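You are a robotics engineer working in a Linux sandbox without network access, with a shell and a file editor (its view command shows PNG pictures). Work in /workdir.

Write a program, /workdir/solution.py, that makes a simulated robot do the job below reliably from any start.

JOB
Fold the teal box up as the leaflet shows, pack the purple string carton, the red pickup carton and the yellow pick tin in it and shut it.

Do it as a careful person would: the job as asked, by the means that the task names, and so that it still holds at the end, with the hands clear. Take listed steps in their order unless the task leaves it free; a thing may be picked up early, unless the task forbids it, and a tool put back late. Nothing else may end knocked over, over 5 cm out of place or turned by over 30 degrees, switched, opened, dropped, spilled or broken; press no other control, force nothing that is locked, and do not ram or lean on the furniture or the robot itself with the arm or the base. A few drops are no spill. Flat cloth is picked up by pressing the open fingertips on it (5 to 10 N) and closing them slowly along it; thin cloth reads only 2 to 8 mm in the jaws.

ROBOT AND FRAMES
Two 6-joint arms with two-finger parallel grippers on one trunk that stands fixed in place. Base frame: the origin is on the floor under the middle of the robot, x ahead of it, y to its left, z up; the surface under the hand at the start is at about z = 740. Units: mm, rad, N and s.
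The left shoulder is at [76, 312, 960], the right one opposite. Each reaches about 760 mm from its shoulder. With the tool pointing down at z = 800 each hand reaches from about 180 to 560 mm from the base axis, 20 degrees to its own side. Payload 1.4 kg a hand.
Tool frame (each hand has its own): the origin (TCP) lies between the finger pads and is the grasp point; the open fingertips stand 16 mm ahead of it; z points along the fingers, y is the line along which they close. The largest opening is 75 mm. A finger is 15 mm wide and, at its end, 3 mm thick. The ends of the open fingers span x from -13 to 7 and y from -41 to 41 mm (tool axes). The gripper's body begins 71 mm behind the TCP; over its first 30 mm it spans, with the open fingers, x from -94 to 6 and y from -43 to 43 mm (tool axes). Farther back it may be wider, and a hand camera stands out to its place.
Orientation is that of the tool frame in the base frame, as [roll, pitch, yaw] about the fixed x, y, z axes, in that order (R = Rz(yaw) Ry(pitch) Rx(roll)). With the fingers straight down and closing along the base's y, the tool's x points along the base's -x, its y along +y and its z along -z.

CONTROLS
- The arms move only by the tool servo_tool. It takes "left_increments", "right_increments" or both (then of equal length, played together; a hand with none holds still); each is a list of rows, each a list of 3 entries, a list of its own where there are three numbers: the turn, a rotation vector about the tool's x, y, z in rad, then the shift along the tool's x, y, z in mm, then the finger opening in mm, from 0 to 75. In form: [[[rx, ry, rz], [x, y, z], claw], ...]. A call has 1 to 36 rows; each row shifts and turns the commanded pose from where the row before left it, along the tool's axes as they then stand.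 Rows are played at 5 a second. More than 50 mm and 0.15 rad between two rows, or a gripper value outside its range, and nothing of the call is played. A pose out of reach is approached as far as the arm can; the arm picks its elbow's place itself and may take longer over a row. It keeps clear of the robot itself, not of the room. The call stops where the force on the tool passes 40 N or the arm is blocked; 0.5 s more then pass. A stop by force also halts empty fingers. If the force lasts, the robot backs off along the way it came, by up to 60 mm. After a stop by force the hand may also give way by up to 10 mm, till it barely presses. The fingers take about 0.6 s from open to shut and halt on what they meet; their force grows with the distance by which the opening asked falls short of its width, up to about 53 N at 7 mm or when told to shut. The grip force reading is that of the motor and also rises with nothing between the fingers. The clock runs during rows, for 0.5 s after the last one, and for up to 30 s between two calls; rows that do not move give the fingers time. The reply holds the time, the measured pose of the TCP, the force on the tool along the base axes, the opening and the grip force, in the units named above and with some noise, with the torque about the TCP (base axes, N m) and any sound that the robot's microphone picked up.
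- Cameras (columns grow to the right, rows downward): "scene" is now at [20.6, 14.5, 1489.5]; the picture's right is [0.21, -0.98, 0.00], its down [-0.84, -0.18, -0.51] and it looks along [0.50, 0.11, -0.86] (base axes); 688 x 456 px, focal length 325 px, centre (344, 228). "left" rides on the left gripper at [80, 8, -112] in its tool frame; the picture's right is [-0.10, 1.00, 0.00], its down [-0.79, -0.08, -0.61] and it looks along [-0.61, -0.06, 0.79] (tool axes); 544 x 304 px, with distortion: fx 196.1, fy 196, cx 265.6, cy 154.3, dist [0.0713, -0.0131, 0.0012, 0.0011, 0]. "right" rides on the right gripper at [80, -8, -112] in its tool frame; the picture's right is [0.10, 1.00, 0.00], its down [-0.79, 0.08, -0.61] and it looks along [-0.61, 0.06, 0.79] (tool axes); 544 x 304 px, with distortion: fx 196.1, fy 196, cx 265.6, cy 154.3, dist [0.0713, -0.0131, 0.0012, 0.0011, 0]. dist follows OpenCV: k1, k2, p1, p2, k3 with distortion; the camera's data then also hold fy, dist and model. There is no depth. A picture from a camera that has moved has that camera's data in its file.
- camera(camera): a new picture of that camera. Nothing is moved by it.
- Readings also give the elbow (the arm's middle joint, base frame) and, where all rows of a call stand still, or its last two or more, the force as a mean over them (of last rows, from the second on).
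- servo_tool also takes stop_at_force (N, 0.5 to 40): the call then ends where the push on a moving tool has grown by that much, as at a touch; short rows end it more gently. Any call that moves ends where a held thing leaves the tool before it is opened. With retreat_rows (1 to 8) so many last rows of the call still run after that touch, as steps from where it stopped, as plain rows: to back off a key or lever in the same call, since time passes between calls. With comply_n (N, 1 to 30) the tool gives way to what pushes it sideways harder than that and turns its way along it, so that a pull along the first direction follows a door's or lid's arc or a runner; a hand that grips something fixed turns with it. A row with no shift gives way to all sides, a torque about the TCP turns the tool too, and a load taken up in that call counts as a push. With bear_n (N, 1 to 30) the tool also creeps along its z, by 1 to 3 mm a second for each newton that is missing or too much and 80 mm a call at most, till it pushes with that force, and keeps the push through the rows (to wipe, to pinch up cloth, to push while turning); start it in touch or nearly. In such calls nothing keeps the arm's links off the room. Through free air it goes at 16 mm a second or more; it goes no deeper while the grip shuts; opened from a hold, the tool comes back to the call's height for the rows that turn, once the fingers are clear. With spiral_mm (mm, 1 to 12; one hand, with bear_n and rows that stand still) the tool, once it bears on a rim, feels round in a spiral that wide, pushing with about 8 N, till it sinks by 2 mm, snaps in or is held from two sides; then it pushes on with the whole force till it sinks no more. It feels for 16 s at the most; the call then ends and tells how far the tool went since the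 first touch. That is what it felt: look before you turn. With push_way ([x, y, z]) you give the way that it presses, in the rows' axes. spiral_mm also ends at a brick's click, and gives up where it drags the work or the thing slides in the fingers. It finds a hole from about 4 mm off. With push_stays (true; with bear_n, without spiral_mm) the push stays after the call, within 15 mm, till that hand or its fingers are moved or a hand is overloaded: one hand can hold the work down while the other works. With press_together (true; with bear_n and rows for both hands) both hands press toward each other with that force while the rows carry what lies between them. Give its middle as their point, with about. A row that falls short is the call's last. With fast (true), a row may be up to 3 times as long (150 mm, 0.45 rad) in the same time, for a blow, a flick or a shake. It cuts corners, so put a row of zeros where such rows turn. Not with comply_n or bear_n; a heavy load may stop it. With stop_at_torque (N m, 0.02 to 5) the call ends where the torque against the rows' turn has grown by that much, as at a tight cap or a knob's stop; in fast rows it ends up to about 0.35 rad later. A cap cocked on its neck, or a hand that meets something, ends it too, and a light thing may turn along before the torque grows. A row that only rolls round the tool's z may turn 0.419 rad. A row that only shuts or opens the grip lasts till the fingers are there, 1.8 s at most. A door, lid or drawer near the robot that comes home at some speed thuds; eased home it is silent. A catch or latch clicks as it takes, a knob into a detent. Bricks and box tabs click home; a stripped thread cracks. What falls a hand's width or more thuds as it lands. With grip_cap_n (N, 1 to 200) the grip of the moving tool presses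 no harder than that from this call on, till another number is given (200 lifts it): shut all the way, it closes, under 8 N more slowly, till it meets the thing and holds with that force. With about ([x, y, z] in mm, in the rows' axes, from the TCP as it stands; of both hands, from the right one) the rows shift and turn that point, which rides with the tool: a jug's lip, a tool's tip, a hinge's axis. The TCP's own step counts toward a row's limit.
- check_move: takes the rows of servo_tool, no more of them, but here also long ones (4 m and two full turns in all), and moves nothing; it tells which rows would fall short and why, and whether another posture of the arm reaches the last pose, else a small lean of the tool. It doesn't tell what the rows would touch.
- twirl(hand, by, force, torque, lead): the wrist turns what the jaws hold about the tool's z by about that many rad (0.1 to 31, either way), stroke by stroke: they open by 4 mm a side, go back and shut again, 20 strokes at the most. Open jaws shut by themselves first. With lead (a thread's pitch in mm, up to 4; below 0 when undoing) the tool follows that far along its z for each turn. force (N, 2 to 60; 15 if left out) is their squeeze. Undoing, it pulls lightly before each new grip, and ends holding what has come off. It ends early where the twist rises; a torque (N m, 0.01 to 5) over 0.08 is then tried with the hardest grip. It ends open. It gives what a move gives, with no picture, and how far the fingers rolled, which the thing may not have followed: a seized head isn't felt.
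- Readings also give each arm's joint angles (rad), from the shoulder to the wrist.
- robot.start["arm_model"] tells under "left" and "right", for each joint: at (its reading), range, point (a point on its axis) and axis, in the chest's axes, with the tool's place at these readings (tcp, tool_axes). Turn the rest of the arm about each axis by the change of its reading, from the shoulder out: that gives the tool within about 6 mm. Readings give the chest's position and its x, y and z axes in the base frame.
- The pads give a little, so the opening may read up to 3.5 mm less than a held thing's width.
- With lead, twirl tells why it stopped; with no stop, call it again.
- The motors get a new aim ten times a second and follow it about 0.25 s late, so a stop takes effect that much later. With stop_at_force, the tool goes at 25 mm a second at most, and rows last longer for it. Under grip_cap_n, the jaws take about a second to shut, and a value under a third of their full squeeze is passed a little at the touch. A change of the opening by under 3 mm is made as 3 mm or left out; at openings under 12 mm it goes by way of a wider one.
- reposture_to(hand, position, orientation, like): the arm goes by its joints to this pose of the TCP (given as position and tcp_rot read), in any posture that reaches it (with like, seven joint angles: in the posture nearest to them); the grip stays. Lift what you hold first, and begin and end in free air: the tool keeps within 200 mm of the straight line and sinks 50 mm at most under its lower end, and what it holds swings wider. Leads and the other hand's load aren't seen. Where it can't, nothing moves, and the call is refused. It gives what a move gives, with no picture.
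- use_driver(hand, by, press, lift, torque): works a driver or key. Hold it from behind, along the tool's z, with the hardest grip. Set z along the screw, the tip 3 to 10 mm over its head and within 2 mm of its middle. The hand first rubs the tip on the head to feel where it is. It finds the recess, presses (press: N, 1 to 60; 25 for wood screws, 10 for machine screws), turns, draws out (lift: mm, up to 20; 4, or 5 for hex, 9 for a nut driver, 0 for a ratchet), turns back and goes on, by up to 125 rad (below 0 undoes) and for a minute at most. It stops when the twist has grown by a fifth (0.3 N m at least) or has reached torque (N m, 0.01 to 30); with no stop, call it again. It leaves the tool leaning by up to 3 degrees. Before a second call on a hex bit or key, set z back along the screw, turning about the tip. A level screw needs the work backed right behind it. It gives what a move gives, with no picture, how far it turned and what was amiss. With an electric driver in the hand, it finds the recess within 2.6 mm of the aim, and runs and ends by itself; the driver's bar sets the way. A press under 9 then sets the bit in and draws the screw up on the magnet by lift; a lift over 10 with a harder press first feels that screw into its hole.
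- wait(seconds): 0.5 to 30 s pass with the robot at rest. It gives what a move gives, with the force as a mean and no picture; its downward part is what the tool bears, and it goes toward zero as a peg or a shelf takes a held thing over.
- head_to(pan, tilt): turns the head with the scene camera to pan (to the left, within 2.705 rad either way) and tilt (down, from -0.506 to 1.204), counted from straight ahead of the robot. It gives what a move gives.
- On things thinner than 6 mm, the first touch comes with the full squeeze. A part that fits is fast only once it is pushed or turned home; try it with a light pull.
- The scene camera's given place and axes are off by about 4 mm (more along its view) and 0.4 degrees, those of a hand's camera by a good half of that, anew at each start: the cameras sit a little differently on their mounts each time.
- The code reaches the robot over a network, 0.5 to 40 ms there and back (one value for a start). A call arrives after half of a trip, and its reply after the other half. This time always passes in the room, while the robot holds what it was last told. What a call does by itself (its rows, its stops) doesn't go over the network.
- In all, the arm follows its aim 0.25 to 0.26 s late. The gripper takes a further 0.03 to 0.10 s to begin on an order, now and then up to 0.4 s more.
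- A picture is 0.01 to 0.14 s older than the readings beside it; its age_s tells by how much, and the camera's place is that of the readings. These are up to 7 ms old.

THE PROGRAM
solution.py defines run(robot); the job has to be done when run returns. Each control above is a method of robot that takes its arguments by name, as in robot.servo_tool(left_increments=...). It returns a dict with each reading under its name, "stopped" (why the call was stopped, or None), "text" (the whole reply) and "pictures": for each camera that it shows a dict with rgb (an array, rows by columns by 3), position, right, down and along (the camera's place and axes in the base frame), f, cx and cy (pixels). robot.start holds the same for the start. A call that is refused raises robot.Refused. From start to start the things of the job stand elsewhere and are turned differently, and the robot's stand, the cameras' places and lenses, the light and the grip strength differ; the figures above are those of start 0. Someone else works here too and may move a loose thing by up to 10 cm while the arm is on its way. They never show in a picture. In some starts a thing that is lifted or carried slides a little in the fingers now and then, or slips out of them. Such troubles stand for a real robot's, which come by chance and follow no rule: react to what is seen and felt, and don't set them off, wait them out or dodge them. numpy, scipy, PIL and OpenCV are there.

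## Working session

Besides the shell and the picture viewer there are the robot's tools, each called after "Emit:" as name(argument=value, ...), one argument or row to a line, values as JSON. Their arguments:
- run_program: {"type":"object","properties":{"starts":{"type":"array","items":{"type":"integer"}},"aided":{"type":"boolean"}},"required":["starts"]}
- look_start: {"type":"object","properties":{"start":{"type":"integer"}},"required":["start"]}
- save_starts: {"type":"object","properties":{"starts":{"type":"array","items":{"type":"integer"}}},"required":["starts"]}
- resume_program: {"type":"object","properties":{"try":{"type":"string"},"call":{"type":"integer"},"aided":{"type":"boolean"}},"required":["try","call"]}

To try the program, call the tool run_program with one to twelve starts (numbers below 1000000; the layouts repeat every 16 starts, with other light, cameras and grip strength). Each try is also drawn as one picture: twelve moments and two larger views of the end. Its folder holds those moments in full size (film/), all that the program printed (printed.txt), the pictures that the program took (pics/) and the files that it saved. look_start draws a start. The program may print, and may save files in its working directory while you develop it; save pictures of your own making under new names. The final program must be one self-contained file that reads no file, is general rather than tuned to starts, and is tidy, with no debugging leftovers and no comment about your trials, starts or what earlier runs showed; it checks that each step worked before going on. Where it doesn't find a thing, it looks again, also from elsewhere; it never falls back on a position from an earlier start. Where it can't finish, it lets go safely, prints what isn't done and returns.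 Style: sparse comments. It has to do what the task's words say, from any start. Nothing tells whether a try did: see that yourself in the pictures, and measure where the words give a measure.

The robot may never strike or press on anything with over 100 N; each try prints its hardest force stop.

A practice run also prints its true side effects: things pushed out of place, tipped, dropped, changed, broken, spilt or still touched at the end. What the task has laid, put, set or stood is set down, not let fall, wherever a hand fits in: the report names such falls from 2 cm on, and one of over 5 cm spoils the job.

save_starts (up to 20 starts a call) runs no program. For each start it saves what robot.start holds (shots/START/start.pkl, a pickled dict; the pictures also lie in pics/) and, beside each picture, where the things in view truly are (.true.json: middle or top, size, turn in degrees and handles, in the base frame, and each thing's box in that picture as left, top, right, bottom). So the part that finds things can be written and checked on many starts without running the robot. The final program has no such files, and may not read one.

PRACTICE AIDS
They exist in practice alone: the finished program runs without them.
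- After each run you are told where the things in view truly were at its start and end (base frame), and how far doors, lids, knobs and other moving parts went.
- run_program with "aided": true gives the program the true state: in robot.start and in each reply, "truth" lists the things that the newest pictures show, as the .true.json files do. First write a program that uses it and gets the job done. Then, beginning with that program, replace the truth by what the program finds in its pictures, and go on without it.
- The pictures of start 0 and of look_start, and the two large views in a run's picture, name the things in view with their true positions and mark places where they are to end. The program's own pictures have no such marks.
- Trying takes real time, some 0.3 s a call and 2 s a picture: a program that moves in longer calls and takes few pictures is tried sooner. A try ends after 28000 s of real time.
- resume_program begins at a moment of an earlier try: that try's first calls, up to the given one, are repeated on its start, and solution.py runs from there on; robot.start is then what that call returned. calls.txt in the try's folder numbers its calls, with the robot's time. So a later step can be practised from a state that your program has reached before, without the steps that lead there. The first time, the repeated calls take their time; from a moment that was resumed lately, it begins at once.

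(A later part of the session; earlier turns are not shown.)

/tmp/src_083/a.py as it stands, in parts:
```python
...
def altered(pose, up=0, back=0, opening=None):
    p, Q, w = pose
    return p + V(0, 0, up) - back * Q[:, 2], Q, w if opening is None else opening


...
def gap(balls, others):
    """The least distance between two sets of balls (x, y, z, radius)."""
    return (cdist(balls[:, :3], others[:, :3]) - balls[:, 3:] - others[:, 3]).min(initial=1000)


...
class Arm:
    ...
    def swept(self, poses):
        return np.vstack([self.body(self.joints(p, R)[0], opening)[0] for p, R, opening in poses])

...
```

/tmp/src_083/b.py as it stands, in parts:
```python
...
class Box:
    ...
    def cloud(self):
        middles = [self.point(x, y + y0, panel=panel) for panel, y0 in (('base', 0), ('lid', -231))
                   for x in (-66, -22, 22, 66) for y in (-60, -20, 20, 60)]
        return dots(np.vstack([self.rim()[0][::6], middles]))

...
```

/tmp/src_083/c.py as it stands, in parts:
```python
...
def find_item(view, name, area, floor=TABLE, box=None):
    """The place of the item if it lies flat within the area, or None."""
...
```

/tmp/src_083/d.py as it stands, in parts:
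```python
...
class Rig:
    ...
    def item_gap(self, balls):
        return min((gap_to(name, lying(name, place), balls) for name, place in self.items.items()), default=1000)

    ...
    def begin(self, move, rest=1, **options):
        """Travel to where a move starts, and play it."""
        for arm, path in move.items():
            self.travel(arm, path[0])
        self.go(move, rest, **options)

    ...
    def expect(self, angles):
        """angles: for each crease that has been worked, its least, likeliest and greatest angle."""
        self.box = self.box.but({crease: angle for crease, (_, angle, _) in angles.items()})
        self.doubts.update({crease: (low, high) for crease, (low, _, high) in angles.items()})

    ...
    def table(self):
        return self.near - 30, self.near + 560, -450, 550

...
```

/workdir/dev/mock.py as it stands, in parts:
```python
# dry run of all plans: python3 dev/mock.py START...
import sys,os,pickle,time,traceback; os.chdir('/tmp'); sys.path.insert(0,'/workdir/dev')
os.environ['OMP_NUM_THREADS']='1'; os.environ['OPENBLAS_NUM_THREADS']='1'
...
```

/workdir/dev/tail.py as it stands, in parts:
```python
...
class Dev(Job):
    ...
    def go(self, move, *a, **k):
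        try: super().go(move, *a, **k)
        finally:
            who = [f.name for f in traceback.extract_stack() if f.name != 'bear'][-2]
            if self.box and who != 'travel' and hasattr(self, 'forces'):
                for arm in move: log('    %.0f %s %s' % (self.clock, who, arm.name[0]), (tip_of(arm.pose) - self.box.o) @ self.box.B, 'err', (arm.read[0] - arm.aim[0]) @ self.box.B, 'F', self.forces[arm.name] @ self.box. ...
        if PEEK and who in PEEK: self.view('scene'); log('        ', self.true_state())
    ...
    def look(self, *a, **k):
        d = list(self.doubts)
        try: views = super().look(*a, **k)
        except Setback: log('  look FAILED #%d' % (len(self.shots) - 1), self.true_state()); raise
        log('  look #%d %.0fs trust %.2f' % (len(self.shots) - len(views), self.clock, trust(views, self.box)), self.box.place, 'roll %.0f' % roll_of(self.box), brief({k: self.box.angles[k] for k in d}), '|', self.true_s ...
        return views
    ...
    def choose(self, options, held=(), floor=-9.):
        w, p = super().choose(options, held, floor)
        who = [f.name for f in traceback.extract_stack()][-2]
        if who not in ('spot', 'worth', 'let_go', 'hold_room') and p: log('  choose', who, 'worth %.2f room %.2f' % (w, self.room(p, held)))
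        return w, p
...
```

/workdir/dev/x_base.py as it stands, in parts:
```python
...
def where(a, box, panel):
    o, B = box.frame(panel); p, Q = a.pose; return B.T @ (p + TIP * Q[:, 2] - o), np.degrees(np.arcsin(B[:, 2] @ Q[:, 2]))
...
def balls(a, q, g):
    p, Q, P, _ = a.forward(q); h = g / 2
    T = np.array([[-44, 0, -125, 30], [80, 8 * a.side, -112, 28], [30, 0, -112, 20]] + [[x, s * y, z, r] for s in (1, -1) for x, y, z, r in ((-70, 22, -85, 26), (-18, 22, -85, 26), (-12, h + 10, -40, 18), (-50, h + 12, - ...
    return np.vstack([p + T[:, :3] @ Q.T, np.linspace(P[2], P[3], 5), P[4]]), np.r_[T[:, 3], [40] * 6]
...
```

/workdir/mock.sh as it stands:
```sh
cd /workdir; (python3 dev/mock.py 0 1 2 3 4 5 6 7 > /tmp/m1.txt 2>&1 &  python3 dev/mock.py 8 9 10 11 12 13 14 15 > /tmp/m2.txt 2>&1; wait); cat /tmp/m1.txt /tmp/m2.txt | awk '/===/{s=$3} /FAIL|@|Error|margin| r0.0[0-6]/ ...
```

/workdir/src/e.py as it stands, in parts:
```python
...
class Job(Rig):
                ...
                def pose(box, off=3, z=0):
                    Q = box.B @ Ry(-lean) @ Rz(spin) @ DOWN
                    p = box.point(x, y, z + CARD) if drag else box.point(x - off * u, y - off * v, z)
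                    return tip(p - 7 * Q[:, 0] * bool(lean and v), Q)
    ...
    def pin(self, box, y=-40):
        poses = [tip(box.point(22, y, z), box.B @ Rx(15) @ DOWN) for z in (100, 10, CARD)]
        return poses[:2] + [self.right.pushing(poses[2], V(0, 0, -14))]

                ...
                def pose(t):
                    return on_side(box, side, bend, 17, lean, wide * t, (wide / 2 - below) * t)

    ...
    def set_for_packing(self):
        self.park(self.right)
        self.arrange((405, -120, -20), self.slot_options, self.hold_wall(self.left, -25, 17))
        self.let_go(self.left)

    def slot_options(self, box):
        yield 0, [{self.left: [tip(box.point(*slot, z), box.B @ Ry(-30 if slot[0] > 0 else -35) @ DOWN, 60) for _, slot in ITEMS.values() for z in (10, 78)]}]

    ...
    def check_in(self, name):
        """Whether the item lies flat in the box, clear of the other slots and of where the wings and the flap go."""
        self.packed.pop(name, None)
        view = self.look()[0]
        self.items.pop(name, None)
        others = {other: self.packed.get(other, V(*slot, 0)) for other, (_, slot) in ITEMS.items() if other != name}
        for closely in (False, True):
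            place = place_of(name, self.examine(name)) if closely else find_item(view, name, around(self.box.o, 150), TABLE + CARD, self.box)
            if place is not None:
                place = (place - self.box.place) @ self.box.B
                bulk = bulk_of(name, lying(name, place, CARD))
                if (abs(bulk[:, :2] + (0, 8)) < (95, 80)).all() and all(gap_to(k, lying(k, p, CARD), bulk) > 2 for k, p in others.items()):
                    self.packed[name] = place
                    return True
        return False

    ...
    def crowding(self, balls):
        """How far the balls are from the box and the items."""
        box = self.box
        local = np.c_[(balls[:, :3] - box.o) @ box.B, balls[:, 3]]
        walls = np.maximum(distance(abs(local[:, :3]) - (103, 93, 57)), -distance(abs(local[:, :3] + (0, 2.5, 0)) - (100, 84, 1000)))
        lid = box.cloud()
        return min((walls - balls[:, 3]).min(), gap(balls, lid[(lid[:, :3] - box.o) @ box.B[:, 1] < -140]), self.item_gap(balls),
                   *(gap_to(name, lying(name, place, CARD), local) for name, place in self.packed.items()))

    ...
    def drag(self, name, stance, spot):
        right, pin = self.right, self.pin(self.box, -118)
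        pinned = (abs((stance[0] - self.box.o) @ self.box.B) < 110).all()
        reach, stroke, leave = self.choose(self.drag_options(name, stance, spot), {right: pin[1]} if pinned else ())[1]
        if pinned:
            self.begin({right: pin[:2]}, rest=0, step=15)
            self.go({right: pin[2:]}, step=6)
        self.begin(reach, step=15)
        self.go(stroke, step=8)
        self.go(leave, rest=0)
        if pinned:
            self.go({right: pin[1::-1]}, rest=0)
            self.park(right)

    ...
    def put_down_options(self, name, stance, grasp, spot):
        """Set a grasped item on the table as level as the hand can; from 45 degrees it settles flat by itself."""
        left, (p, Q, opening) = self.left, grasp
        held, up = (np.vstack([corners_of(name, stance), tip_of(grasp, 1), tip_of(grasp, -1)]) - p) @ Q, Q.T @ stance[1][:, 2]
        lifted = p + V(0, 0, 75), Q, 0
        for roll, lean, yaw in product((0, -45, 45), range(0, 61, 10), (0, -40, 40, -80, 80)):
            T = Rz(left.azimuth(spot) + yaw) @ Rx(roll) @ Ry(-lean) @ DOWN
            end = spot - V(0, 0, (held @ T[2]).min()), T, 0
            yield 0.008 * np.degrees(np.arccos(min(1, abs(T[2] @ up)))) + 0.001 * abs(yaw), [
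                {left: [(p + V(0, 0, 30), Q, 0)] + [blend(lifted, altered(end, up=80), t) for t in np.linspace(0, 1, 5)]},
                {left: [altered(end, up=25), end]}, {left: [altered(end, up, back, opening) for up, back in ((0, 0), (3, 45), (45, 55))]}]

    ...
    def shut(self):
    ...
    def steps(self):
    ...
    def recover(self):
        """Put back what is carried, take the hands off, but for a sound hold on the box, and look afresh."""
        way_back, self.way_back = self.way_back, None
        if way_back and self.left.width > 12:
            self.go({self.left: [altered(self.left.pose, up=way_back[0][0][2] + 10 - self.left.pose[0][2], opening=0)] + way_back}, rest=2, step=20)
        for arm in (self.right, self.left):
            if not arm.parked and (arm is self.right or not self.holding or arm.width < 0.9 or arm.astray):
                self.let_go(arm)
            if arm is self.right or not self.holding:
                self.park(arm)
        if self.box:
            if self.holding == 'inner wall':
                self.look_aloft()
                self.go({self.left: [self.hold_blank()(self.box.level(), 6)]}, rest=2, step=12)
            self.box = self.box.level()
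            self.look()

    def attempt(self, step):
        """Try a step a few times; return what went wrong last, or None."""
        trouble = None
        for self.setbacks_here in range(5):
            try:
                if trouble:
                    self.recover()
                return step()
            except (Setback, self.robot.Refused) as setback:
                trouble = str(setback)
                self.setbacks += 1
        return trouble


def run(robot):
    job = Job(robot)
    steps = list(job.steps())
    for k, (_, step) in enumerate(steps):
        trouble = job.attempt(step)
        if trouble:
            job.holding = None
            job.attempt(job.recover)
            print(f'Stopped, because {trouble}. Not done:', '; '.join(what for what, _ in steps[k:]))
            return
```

```bash
cd /workdir; cp -r src /tmp/src_085; python3 - <<'E'
import sys; sys.path.insert(0,'/workdir/dev'); from sub import *
sub('e',
"""            view = self.look()[0]
            self.items.pop(name, None)
            place = find_item(view, name, self.table, box=self.box)
""",
"""            view = self.look()[0]
            self.items.pop(name, None)
            if self.choose(self.slot_options(self.box))[0] < -0.02:
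                self.set_for_packing()
                continue
            place = find_item(view, name, self.table, box=self.box)
""",
"""        way_back, self.way_back = self.way_back, None
        if way_back and self.left.width > 12:
            self.go({self.left: [altered(self.left.pose, up=way_back[0][0][2] + 10 - self.left.pose[0][2], opening=0)] + way_back}, rest=2, step=20)
""",
"""        left, way_back, self.way_back = self.left, self.way_back, None
        if way_back:
            self.go({left: [altered(left.pose, up=3, opening=0)]}, rest=5)
        if way_back and left.width > 12:
            self.go({left: [altered(left.pose, up=way_back[0][0][2] + 10 - left.pose[0][2], opening=0)] + way_back}, rest=2, step=20)
""",
'''        """How far the balls are from the box and the items."""''',
'''        """How far the balls are from the box and the items, and the big ones from the table."""''',
"""        lid = box.cloud()
        return min((walls - balls[:, 3]).min(), gap(balls, lid[(lid[:, :3] - box.o) @ box.B[:, 1] < -140]), self.item_gap(balls),
""",
"""        lid, table = box.cloud(), np.where(balls[:, 3] > 15, local[:, 2], 1000)
        return min((np.minimum(walls, table) - balls[:, 3]).min(), gap(balls, lid[(lid[:, :3] - box.o) @ box.B[:, 1] < -140]), self.item_gap(balls),
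""",
"""            yield 0.008 * np.degrees(np.arccos(min(1, abs(T[2] @ up)))) + 0.001 * abs(yaw), [
""",
"""            tilt = np.degrees(np.arccos(min(1, abs(T[2] @ up))))
            yield 0.008 * tilt + 0.001 * abs(yaw) + 0.02 * max(0, 3 - self.crowding(left.swept([end]))), [
""",
"""            self.go({right: pin[2:]}, step=6)
        self.begin(reach, step=15)
""",
"""            self.go({right: pin[2:]}, step=6)
            self.expect({'back wall': (0, 3, 14)})
        self.begin(reach, step=15)
""")
E
grep -n "SPRUNG\|ROLLED" src/b.py; sh mk.sh 99 ""; time sh mock.sh 2>&1 | tail -40
```

```text
31:ROLLED = {'front wall': 90, 'wall top': 88, 'inner wall': 92}
32:SPRUNG = {'front wall': 52, 'wall top': 52, 'inner wall': 10}
3: 5 take hold of the blank | 78s cpu 1 | [ 325. -272.    1.] take_hold w-0.05 r0.05
4: 21 set the box ready | 535s cpu 2 | [ 375. -165.  -15.] spot [ 375. -165.  -15.] 1.6s; arrange w0.06 r0.06
4: 22 pack the purple string | 564s cpu 0 | [ 375. -165.  -15.] lay_ready w0.06 r0.06; is_handy w0.04 r0.07; pack w0.04 r0.07; pack w0.04 r0.07
4: 23 pack the red pickup ca | 707s cpu 2 | [ 375. -165.  -15.] lay_ready w0.06 r0.06; FAIL examine; lay_ready w0.20 r0.20; lay_ready w0.20 r0.20; lay_ready w0.06 r0.06; FAIL examine; lay_re
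4: 24 pack the yellow pick t | 731s cpu 1 | [ 375. -165.  -15.] lay_ready w0.06 r0.06; is_handy w-0.04 r0.04 J3:l@0.1; pack w-0.04 r0.04 J3:l@0.1; pack w-0.04 r0.04 J3:l@0.1
real	2m19.427s
user	4m16.062s
sys	0m0.207s
```

```bash
cd /workdir; cat src/b.py; grep -n "attempt" dev/*.py | head; head -20 runs/085_start4/calls.txt; ls runs/085_start4
```

```text
# ---------------------------------------------------------------- the box

CARD = 3.2
# On the flat blank x runs to the far side and y to the front wall.
# panel: parent, a point of its crease, the way it runs from there
CREASES = {
    'far side': ('base', (101.5, 0), (1, 0)), 'near side': ('base', (-101.5, 0), (-1, 0)),
    'far front ear': ('far side', (101.5, 88.2), (0, 1)), 'near front ear': ('near side', (-101.5, 88.2), (0, 1)),
    'far back ear': ('far side', (101.5, -88.2), (0, -1)), 'near back ear': ('near side', (-101.5, -88.2), (0, -1)),
    'front wall': ('base', (0, 91.5), (0, 1)), 'wall top': ('front wall', (0, 144.6), (0, 1)),
    'inner wall': ('wall top', (0, 151.4), (0, 1)),
    'back wall': ('base', (0, -91.5), (0, -1)), 'lid': ('back wall', (0, -144.9), (0, -1)), 'flap': ('lid', (0, -317), (0, -1)),
    'far wing': ('lid', (96.8, -230), (1, 0)), 'near wing': ('lid', (-96.8, -230), (-1, 0))}


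def strip(x0, y0, x1, y1):
    return [(x0, y0), (x1, y1), (-x1, y1), (-x0, y0)]


SHAPES = {
    'base': strip(101.5, -91.5, 101.5, 91.5), 'front wall': strip(101.5, 91.5, 101.5, 144.6),
    'wall top': strip(101.5, 144.6, 99.2, 151.4), 'inner wall': strip(99.2, 151.4, 96.1, 203),
    'back wall': strip(101.5, -144.9, 101.5, -91.5), 'lid': strip(96.8, -317, 96.8, -144.9), 'flap': strip(80.8, -362, 92.6, -317),
    'far side': [(101.5, -88.2), (155, -88.2), (155, 88.2), (101.5, 88.2)],
    'far front ear': [(104.5, 88.2), (153.1, 88.2), (153.1, 130), (143, 147.7), (104.5, 147.7)],
    'far wing': [(96.8, -310.5), (142, -293), (142, -198), (128, -173), (113, -156.2), (96.8, -149.5)]}
SHAPES['far back ear'] = [(x, -y) for x, y in SHAPES['far front ear'][::-1]]
SHAPES.update({k.replace('far', 'near'): [(-x, y) for x, y in v[::-1]] for k, v in SHAPES.items() if 'far' in k})
PANELS = ['base'] + list(CREASES)
# Once creased, the front wall either stays rolled in or springs open.
ROLLED = {'front wall': 90, 'wall top': 88, 'inner wall': 92}
SPRUNG = {'front wall': 52, 'wall top': 52, 'inner wall': 10}


def borders(polygon):
    corners = np.array(polygon, float)
    sides = np.roll(corners, -1, 0) - corners
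    return corners, sides, sides[:, ::-1] * [1, -1] / np.linalg.norm(sides, axis=1)[:, None]


BORDERS = [borders(SHAPES[name]) for name in PANELS]


def inside(k, xy):
    corners, _, normals = BORDERS[k]
    return (xy @ normals.T < (corners * normals).sum(1)).all(-1)


def rim():
    """Points round both faces of each panel: panel, place, outward normal, face, whether the card is cut there."""
    rows = []
    for k, border in enumerate(BORDERS):
        for corner, side, normal in zip(*border):
            n = int(np.linalg.norm(side) / 6)
            for t in (np.arange(n) + 0.5) / max(n, 1):
                p = corner + side * t
                cut = not any(inside(j, p + normal) for j in range(len(PANELS)))
                if not (p[1] > 202 and 34 < abs(p[0]) < 76):
                    rows += [(k, (*p, CARD * (1 + face) / 2), (*normal, 0), face, cut) for face in (1, -1)]
    return [np.array(column) for column in zip(*rows)]


RIM_PANEL, RIM_POINT, RIM_NORMAL, RIM_FACE, RIM_CUT = rim()


def hangs_on(panel, crease):
    return panel != 'base' and (panel == crease or hangs_on(CREASES[panel][0], crease))


HANGS = np.array([[hangs_on(panel, crease) for crease in CREASES] for panel in PANELS])


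class Box:
    """The blank: the pose of its base and the angles of its creases, in degrees."""

    def __init__(self, o, B, angles=None):
        self.o, self.B = o, B
        self.angles = angles or dict.fromkeys(CREASES, 0.0)
        self.frames = {'base': (o, B)}

    def but(self, angles=(), o=None, B=None):
        return Box(self.o if o is None else o, self.B if B is None else B, {**self.angles, **dict(angles)})

    def placed(self, x, y, heading):
        return self.but(o=V(x, y, TABLE), B=Rz(heading))

    def turned(self, point, turn):
        return self.but(o=point + turn @ (self.o - point), B=turn @ self.B)

    def level(self):
        return self.placed(*self.place)

    def slid(self, place, n=4):
        return [self.placed(*(self.place + (place - self.place) * t)) for t in shares(n)]

    @property
    def place(self):
        return V(*self.o[:2], np.degrees(np.arctan2(-self.B[0, 1], self.B[1, 1])))

    def frame(self, panel):
        """Where the flat blank's coordinates of this panel are now."""
        if panel not in self.frames:
            parent, point, way = CREASES[panel]
            o, B = self.frame(parent)
            point, Q = V(*point, CARD / 2), rot(V(way[1], -way[0], 0) * np.radians(self.angles[panel]))
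            self.frames[panel] = o + B @ (point - Q @ point), B @ Q
        return self.frames[panel]

    def point(self, x, y, z=CARD / 2, panel='base'):
        o, B = self.frame(panel)
        return o + B @ V(x, y, z)

    def rim(self):
        o, B = (np.array(part)[RIM_PANEL] for part in zip(*map(self.frame, PANELS)))
        return o + np.einsum('nij,nj->ni', B, RIM_POINT), np.einsum('nij,nj->ni', B, RIM_NORMAL), B[:, :, 2] * RIM_FACE[:, None]

    def cloud(self):
        middles = [self.point(x, y + y0, panel=panel) for panel, y0 in (('base', 0), ('lid', -231))
                   for x in (-66, -22, 22, 66) for y in (-60, -20, 20, 60)]
        return dots(np.vstack([self.rim()[0][::6], middles]))

    def first_hit(self, eye, X, skip):
        """How far along each ray from the eye to X the first panel lies, as a share of the way."""
        first = np.full(len(X), np.inf)
        for k, panel in enumerate(PANELS):
            o, B = self.frame(panel)
            start, way = (eye - o) @ B, (X - eye) @ B
            t = (CARD / 2 - start[2]) / (way[:, 2] + 1e-9)
            hit = (t > 0) & (skip != k) & inside(k, start[:2] + t[:, None] * way[:, :2])
            first[hit] = np.minimum(first, t)[hit]
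        return first

    def moved(self, x):
        return Box(self.o + x[:3], rot(np.radians(x[3:6])) @ self.B, {k: a + d for (k, a), d in zip(self.angles.items(), x[6:])})

    def motions(self, X, panels):
        """How points of these panels move with each of the numbers that moved takes."""
        pivots, axes = [self.o] * 3, list(np.eye(3))
        for parent, point, way in CREASES.values():
            pivots.append(self.point(*point, panel=parent))
            axes.append(self.frame(parent)[1] @ V(way[1], -way[0], 0))
        turns = np.radians(np.cross(np.array(axes), X[:, None] - np.array(pivots)))
        turns[:, 3:] *= HANGS[panels][:, :, None]
        return np.concatenate([np.broadcast_to(np.eye(3), (len(X), 3, 3)), turns], 1)


# ---------------------------------------------------------------- seeing

def camera_pose(picture):
    u, _, vt = np.linalg.svd(np.array([picture['right'], picture['down'], picture['along']], float).T)
    return V(*picture['position']), u @ vt


def project(picture, pose, X):
    Y = (X - pose[0]) @ pose[1]
    z = np.maximum(Y[..., 2], 1e-3)
    x, y = Y[..., 0] / z, Y[..., 1] / z
    if 'dist' in picture:
        k1, k2, p1, p2, k3 = picture['dist']
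        r2 = np.minimum(x * x + y * y, 3.5)
        g = 1 + r2 * (k1 + r2 * (k2 + r2 * k3))
        x, y = x * g + 2 * p1 * x * y + p2 * (r2 + 2 * x * x), y * g + p1 * (r2 + 2 * y * y) + 2 * p2 * x * y
    return np.stack([picture['f'] * x + picture['cx'], picture.get('fy', picture['f']) * y + picture['cy']], -1) - 0.5


def sample(image, u):
    return map_coordinates(image, [u[..., 1], u[..., 0]], order=1, cval=np.nan)


class View:
    """A picture, the true pose of its camera, and balls round the arms that hide things in it."""

    def __init__(self, picture, pose, balls):
        self.picture, self.pose = picture, pose
        self.rgb = picture['rgb'].astype(np.float32)
        r, g, b = np.moveaxis(cv2.GaussianBlur(self.rgb, (0, 0), 0.5), -1, 0)
        self.teal = (np.minimum(g, 1.15 * b) - r) / (np.maximum(r, g) + 20)
        self.warmth = r - 0.5 * g
        self.balls = balls[np.linalg.norm(balls[:, :3] - pose[0], axis=1) > balls[:, 3] + 5]

    def pixels(self, X):
        return project(self.picture, self.pose, X)

    def shows(self, X):
        u, way, to = self.pixels(X), X - self.pose[0], self.balls[:, :3] - self.pose[0]
        length = np.linalg.norm(way, axis=-1)[..., None]
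        along = way @ to.T / length
        hidden = ((to * to).sum(1) - along ** 2 < self.balls[:, 3] ** 2) & (along > 0) & (along < length + self.balls[:, 3])
        return ~hidden.any(-1) & (u > 3).all(-1) & (u < V(*self.teal.shape[::-1]) - 4).all(-1)

    def edges(self, box, inner=True):
        """The rim points at which the teal should be seen to end: index, place, pixel, normal, expected strength."""
        X, out, face = box.rim()
        eye = self.pose[0]
        way = X - eye
        far = np.linalg.norm(way, axis=1)
        way /= far[:, None]
        k = np.flatnonzero(((face * way).sum(1) < -0.1) & self.shows(X))
        X, out, face, way, scale = X[k], out[k], face[k], way[k], far[k] / self.picture['f']
        aside = np.cross(np.cross(out, face), way)
        aside *= (np.sign((aside * out).sum(1)) / (np.linalg.norm(aside, axis=1) + 1e-9))[:, None]
        hit = box.first_hit(eye, np.vstack([X - out, X + aside * (2 * scale + 2)[:, None]]), np.tile(RIM_PANEL[k], 2))
        before, beside = hit[:len(k)], hit[len(k):]
        cut = RIM_CUT[k] * np.clip(-(out * way).sum(1) * CARD / scale, 0, 1)
        strength = np.where(np.isinf(beside), 1, 0.6 * cut * inner) * (before > 1)
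        u = self.pixels(X)
        d = self.pixels(X + np.cross(out, face)) - u
        n = d[:, ::-1] * [1, -1] / (np.linalg.norm(d, axis=1)[:, None] + 1e-9)
        n *= np.sign(((self.pixels(X + aside) - u) * n).sum(1))[:, None]
        keep = strength > 0.25
        return k[keep], X[keep], u[keep], n[keep], strength[keep]

    def search(self, u, n, radius):
        """How far along each normal the teal ends, and how clearly."""
        s = np.arange(-radius - 2, radius + 2.1, 0.5)
        line = u[:, None] + s[:, None] * n[:, None]
        teal, warmth = np.clip(sample(self.teal, line), 0, 0.45) / 0.45, sample(self.warmth, line)
        drop = np.nan_to_num((np.maximum(teal[:, :-8], teal[:, 2:-6]) - np.minimum(teal[:, 5:-3], teal[:, 7:-1])))
        rise = np.nan_to_num(warmth[:, 5:-3] - warmth[:, 3:-5])
        rows, s = np.arange(len(u)), s[4:-4]
        k = (drop * np.sqrt(np.clip(rise, 0, None)) * np.exp(-(s / radius) ** 2)).argmax(1)
        k = np.clip(k, 1, len(s) - 2)
        a, b, c = rise[rows, k - 1], rise[rows, k], rise[rows, k + 1]
        return s[k] + 0.5 * np.clip(0.5 * (a - c) / np.minimum(a - 2 * b + c, -1e-6), -1, 1), drop[rows, k] * (b > 2)

    def support(self, box, panels=PANELS):
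        """The weight of edges that are seen where they should be, and of all that should be seen."""
        k, X, u, n, strength = self.edges(box)
        offset, drop = self.search(u, n, 2.5)
        slack = 0.9 + 1.5 * self.picture['f'] / np.linalg.norm(X - self.pose[0], axis=1)
        strength = strength * np.isin(RIM_PANEL[k], [PANELS.index(p) for p in panels])
        return V(strength @ (np.clip(drop / (0.5 * strength + 1e-9), 0, 1) * np.exp(-(offset / slack) ** 2)), strength.sum())


def merit(views, box, panels=PANELS):
    seen, due = sum(view.support(box, panels) for view in views)
    return seen - 0.4 * due


def fit(views, guess, spread, radii=(10, 7, 5, 3, 3, 2), x=None):
    """Fit the box to the edges in the views. spread: how far each of its numbers may be from the guess."""
    x = np.zeros(len(spread)) if x is None else x
    for radius in radii:
        box, parts = guess.moved(x * spread), []
        for view in views:
            k, X, u, n, strength = view.edges(box, radius < 6)
            offset, drop = view.search(u, n, radius)
            pull = np.stack([((view.pixels(X + e) - u) * n).sum(1) for e in np.eye(3)], 1)
            noise = np.sqrt(0.5 + (pull ** 2).sum(1))
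            J = np.einsum('nji,ni->nj', box.motions(X, RIM_PANEL[k]), pull) * spread
            parts.append((J / noise[:, None], offset / noise, strength * (drop > 0.3 * strength)))
        J, e, weight = map(np.concatenate, zip(*parts))
        dx = np.zeros(len(x))
        for _ in range(4):
            w = weight / (1 + ((e - J @ dx) / (0.3 * radius)) ** 2) / (1 + (0.5 * radius) ** 2)
            information = (J.T * w) @ J
            dx = np.linalg.solve(information + np.eye(len(x)), (J.T * w) @ e - x)
        x = x + dx
    return guess.moved(x * spread), x, information


def trust(views, box, panels=PANELS):
    seen, due = sum(view.support(box, panels) for view in views)
    return seen / (due + 5)


def locate(views, guess, spread, doubts=(), faith=0):
    """The best of several fits. doubts: the range to try for a crease; faith: the merit it takes to leave the guess far."""
    def cost(angles):
        return sum(0.03 * abs(a - guess.angles[k]) + faith * (abs(a - guess.angles[k]) > 18) for k, a in angles.items())

    def worth(fitted):
        return merit(views, fitted[0]) - 0.5 * fitted[1] @ fitted[1]
    starts = np.random.default_rng(0).normal(size=(6, len(spread))) * (np.arange(len(spread)) < 6)
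    box = max((fit(views, guess, spread, x=x) for x in [None, *starts]), key=worth)[0]
    singles, linked = [(k,) for k in doubts], [('back wall', 'lid')] * ('back wall' in doubts and 'lid' in doubts)
    for groups in (linked + singles, singles) if doubts else ():
        for group in groups:
            trials = [dict(zip(group, angles)) for angles in product(*(np.arange(doubts[k][0], doubts[k][1] + 1, 3.0 * len(group)) for k in group))]
            box = box.but(max(trials, key=lambda t: merit(views, box.but(t)) - cost(t)))
        box = fit(views, guess.but({k: box.angles[k] for k in doubts}, box.o, box.B), spread, (4, 3, 2))[0]
    return box


def spread_of(shift, rise, tilt, turn, bend):
    return np.r_[shift, shift, rise, tilt, tilt, turn, [bend] * len(CREASES)]


def corrected(pose, seen, box):
    """Where a camera truly is that, from this pose, takes the box for seen."""
    Q = box.B @ seen.B.T
    return box.o + Q @ (pose[0] - seen.o), Q @ pose[1]


def sight(view, box):
    """The true pose of a hand's camera, from its view of the flat blank, and a weight matrix for it."""
    spread = spread_of(30, 15, 4, 4, 0)
    starts = np.random.default_rng(0).normal(size=(5, len(spread))) * 0.6
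    seen, _, information = max((fit([view], box, spread, (30, 20, 12, 7, 4, 3, 2, 2), x) for x in [None, *starts]), key=lambda f: merit([view], f[0]))
    if trust([view], seen) < 0.7:
        return None
    lever = np.eye(6)
    lever[:3, 3:] = np.radians(np.cross(np.eye(3), view.pose[0] - box.o)).T
    lever *= spread[:6]
    scatter = lever @ np.linalg.inv(4 * information[:6, :6] + np.eye(6)) @ lever.T + np.diag([0.1] * 3 + [0.008] * 3)
    return corrected(view.pose, seen, box), np.linalg.cholesky(np.linalg.inv(scatter)).T
dev/tail.py:102:    def attempt(self, step):
dev/tail.py:107:        return super().attempt(logged)
dev/tail.py:126:            trouble = job.attempt(step)
1 3.0 s servo_tool
2 6.7 s servo_tool
3 7.9 s head_to
4 7.9 s camera
5 12.7 s servo_tool
6 12.8 s camera
7 15.7 s servo_tool
8 15.8 s camera
9 22.8 s servo_tool
10 22.8 s camera
11 26.3 s servo_tool
12 26.3 s camera
13 31.0 s servo_tool
14 31.0 s camera
15 33.7 s servo_tool
16 33.7 s camera
17 37.1 s servo_tool
18 37.1 s camera
19 42.7 s servo_tool
20 44.1 s servo_tool
calls.txt
film
film.png
log.txt
pics
printed.txt
shots.pkl
solution.py
steps.pkl
```

```bash
cd /workdir; python3 - <<'E'
import sys; sys.path.insert(0,'/workdir/dev'); from sub import *
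sub('e',
'''    def attempt(self, step):
''','''    def attempt(self, what, step):
''',
"""                trouble = str(setback)
                self.setbacks += 1
""","""                trouble = str(setback)
                self.setbacks += 1
                print(f'Setback while trying to {what}: {trouble}.')
""",
"""    for k, (_, step) in enumerate(steps):
        trouble = job.attempt(step)
        if trouble:
            job.holding = None
            job.attempt(job.recover)
            print(f'Stopped, because {trouble}. Not done:', '; '.join(what for what, _ in steps[k:]))
            return
""","""    for k, (what, step) in enumerate(steps):
        if job.attempt(what, step):
            job.holding = None
            job.attempt('let go', job.recover)
            print('Not done:', '; '.join(what for what, _ in steps[k:]))
            return
    print('The box is folded, packed and shut.')
""",
'''        """Try a step a few times; return what went wrong last, or None."""''','''        """Try a step a few times; return what went wrong last, or None if it worked."""''')
sub('dev/tail.py','def attempt(self, step):','def attempt(self, what, step):','super().attempt(logged)','super().attempt(what, logged)','job.attempt(step)','job.attempt(what, step)')
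E
grep -n "attempt" dev/mock.py; tail -32 src/e.py; sh mk.sh final; wc solution.py; python3 -m pyflakes solution.py 2>&1 | head; cp -r src /tmp/src_086
```

```text
        if self.box:
            if self.holding == 'inner wall':
                self.look_aloft()
                self.go({self.left: [self.hold_blank()(self.box.level(), 6)]}, rest=2, step=12)
            self.box = self.box.level()
            self.look()

    def attempt(self, what, step):
        """Try a step a few times; return what went wrong last, or None if it worked."""
        trouble = None
        for self.setbacks_here in range(5):
            try:
                if trouble:
                    self.recover()
                return step()
            except (Setback, self.robot.Refused) as setback:
                trouble = str(setback)
                self.setbacks += 1
                print(f'Setback while trying to {what}: {trouble}.')
        return trouble


def run(robot):
    job = Job(robot)
    steps = list(job.steps())
    for k, (what, step) in enumerate(steps):
        if job.attempt(what, step):
            job.holding = None
            job.attempt('let go', job.recover)
            print('Not done:', '; '.join(what for what, _ in steps[k:]))
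            return
    print('The box is folded, packed and shut.')
  2002  13244 103591 solution.py
python3.13: No module named pyflakes
```

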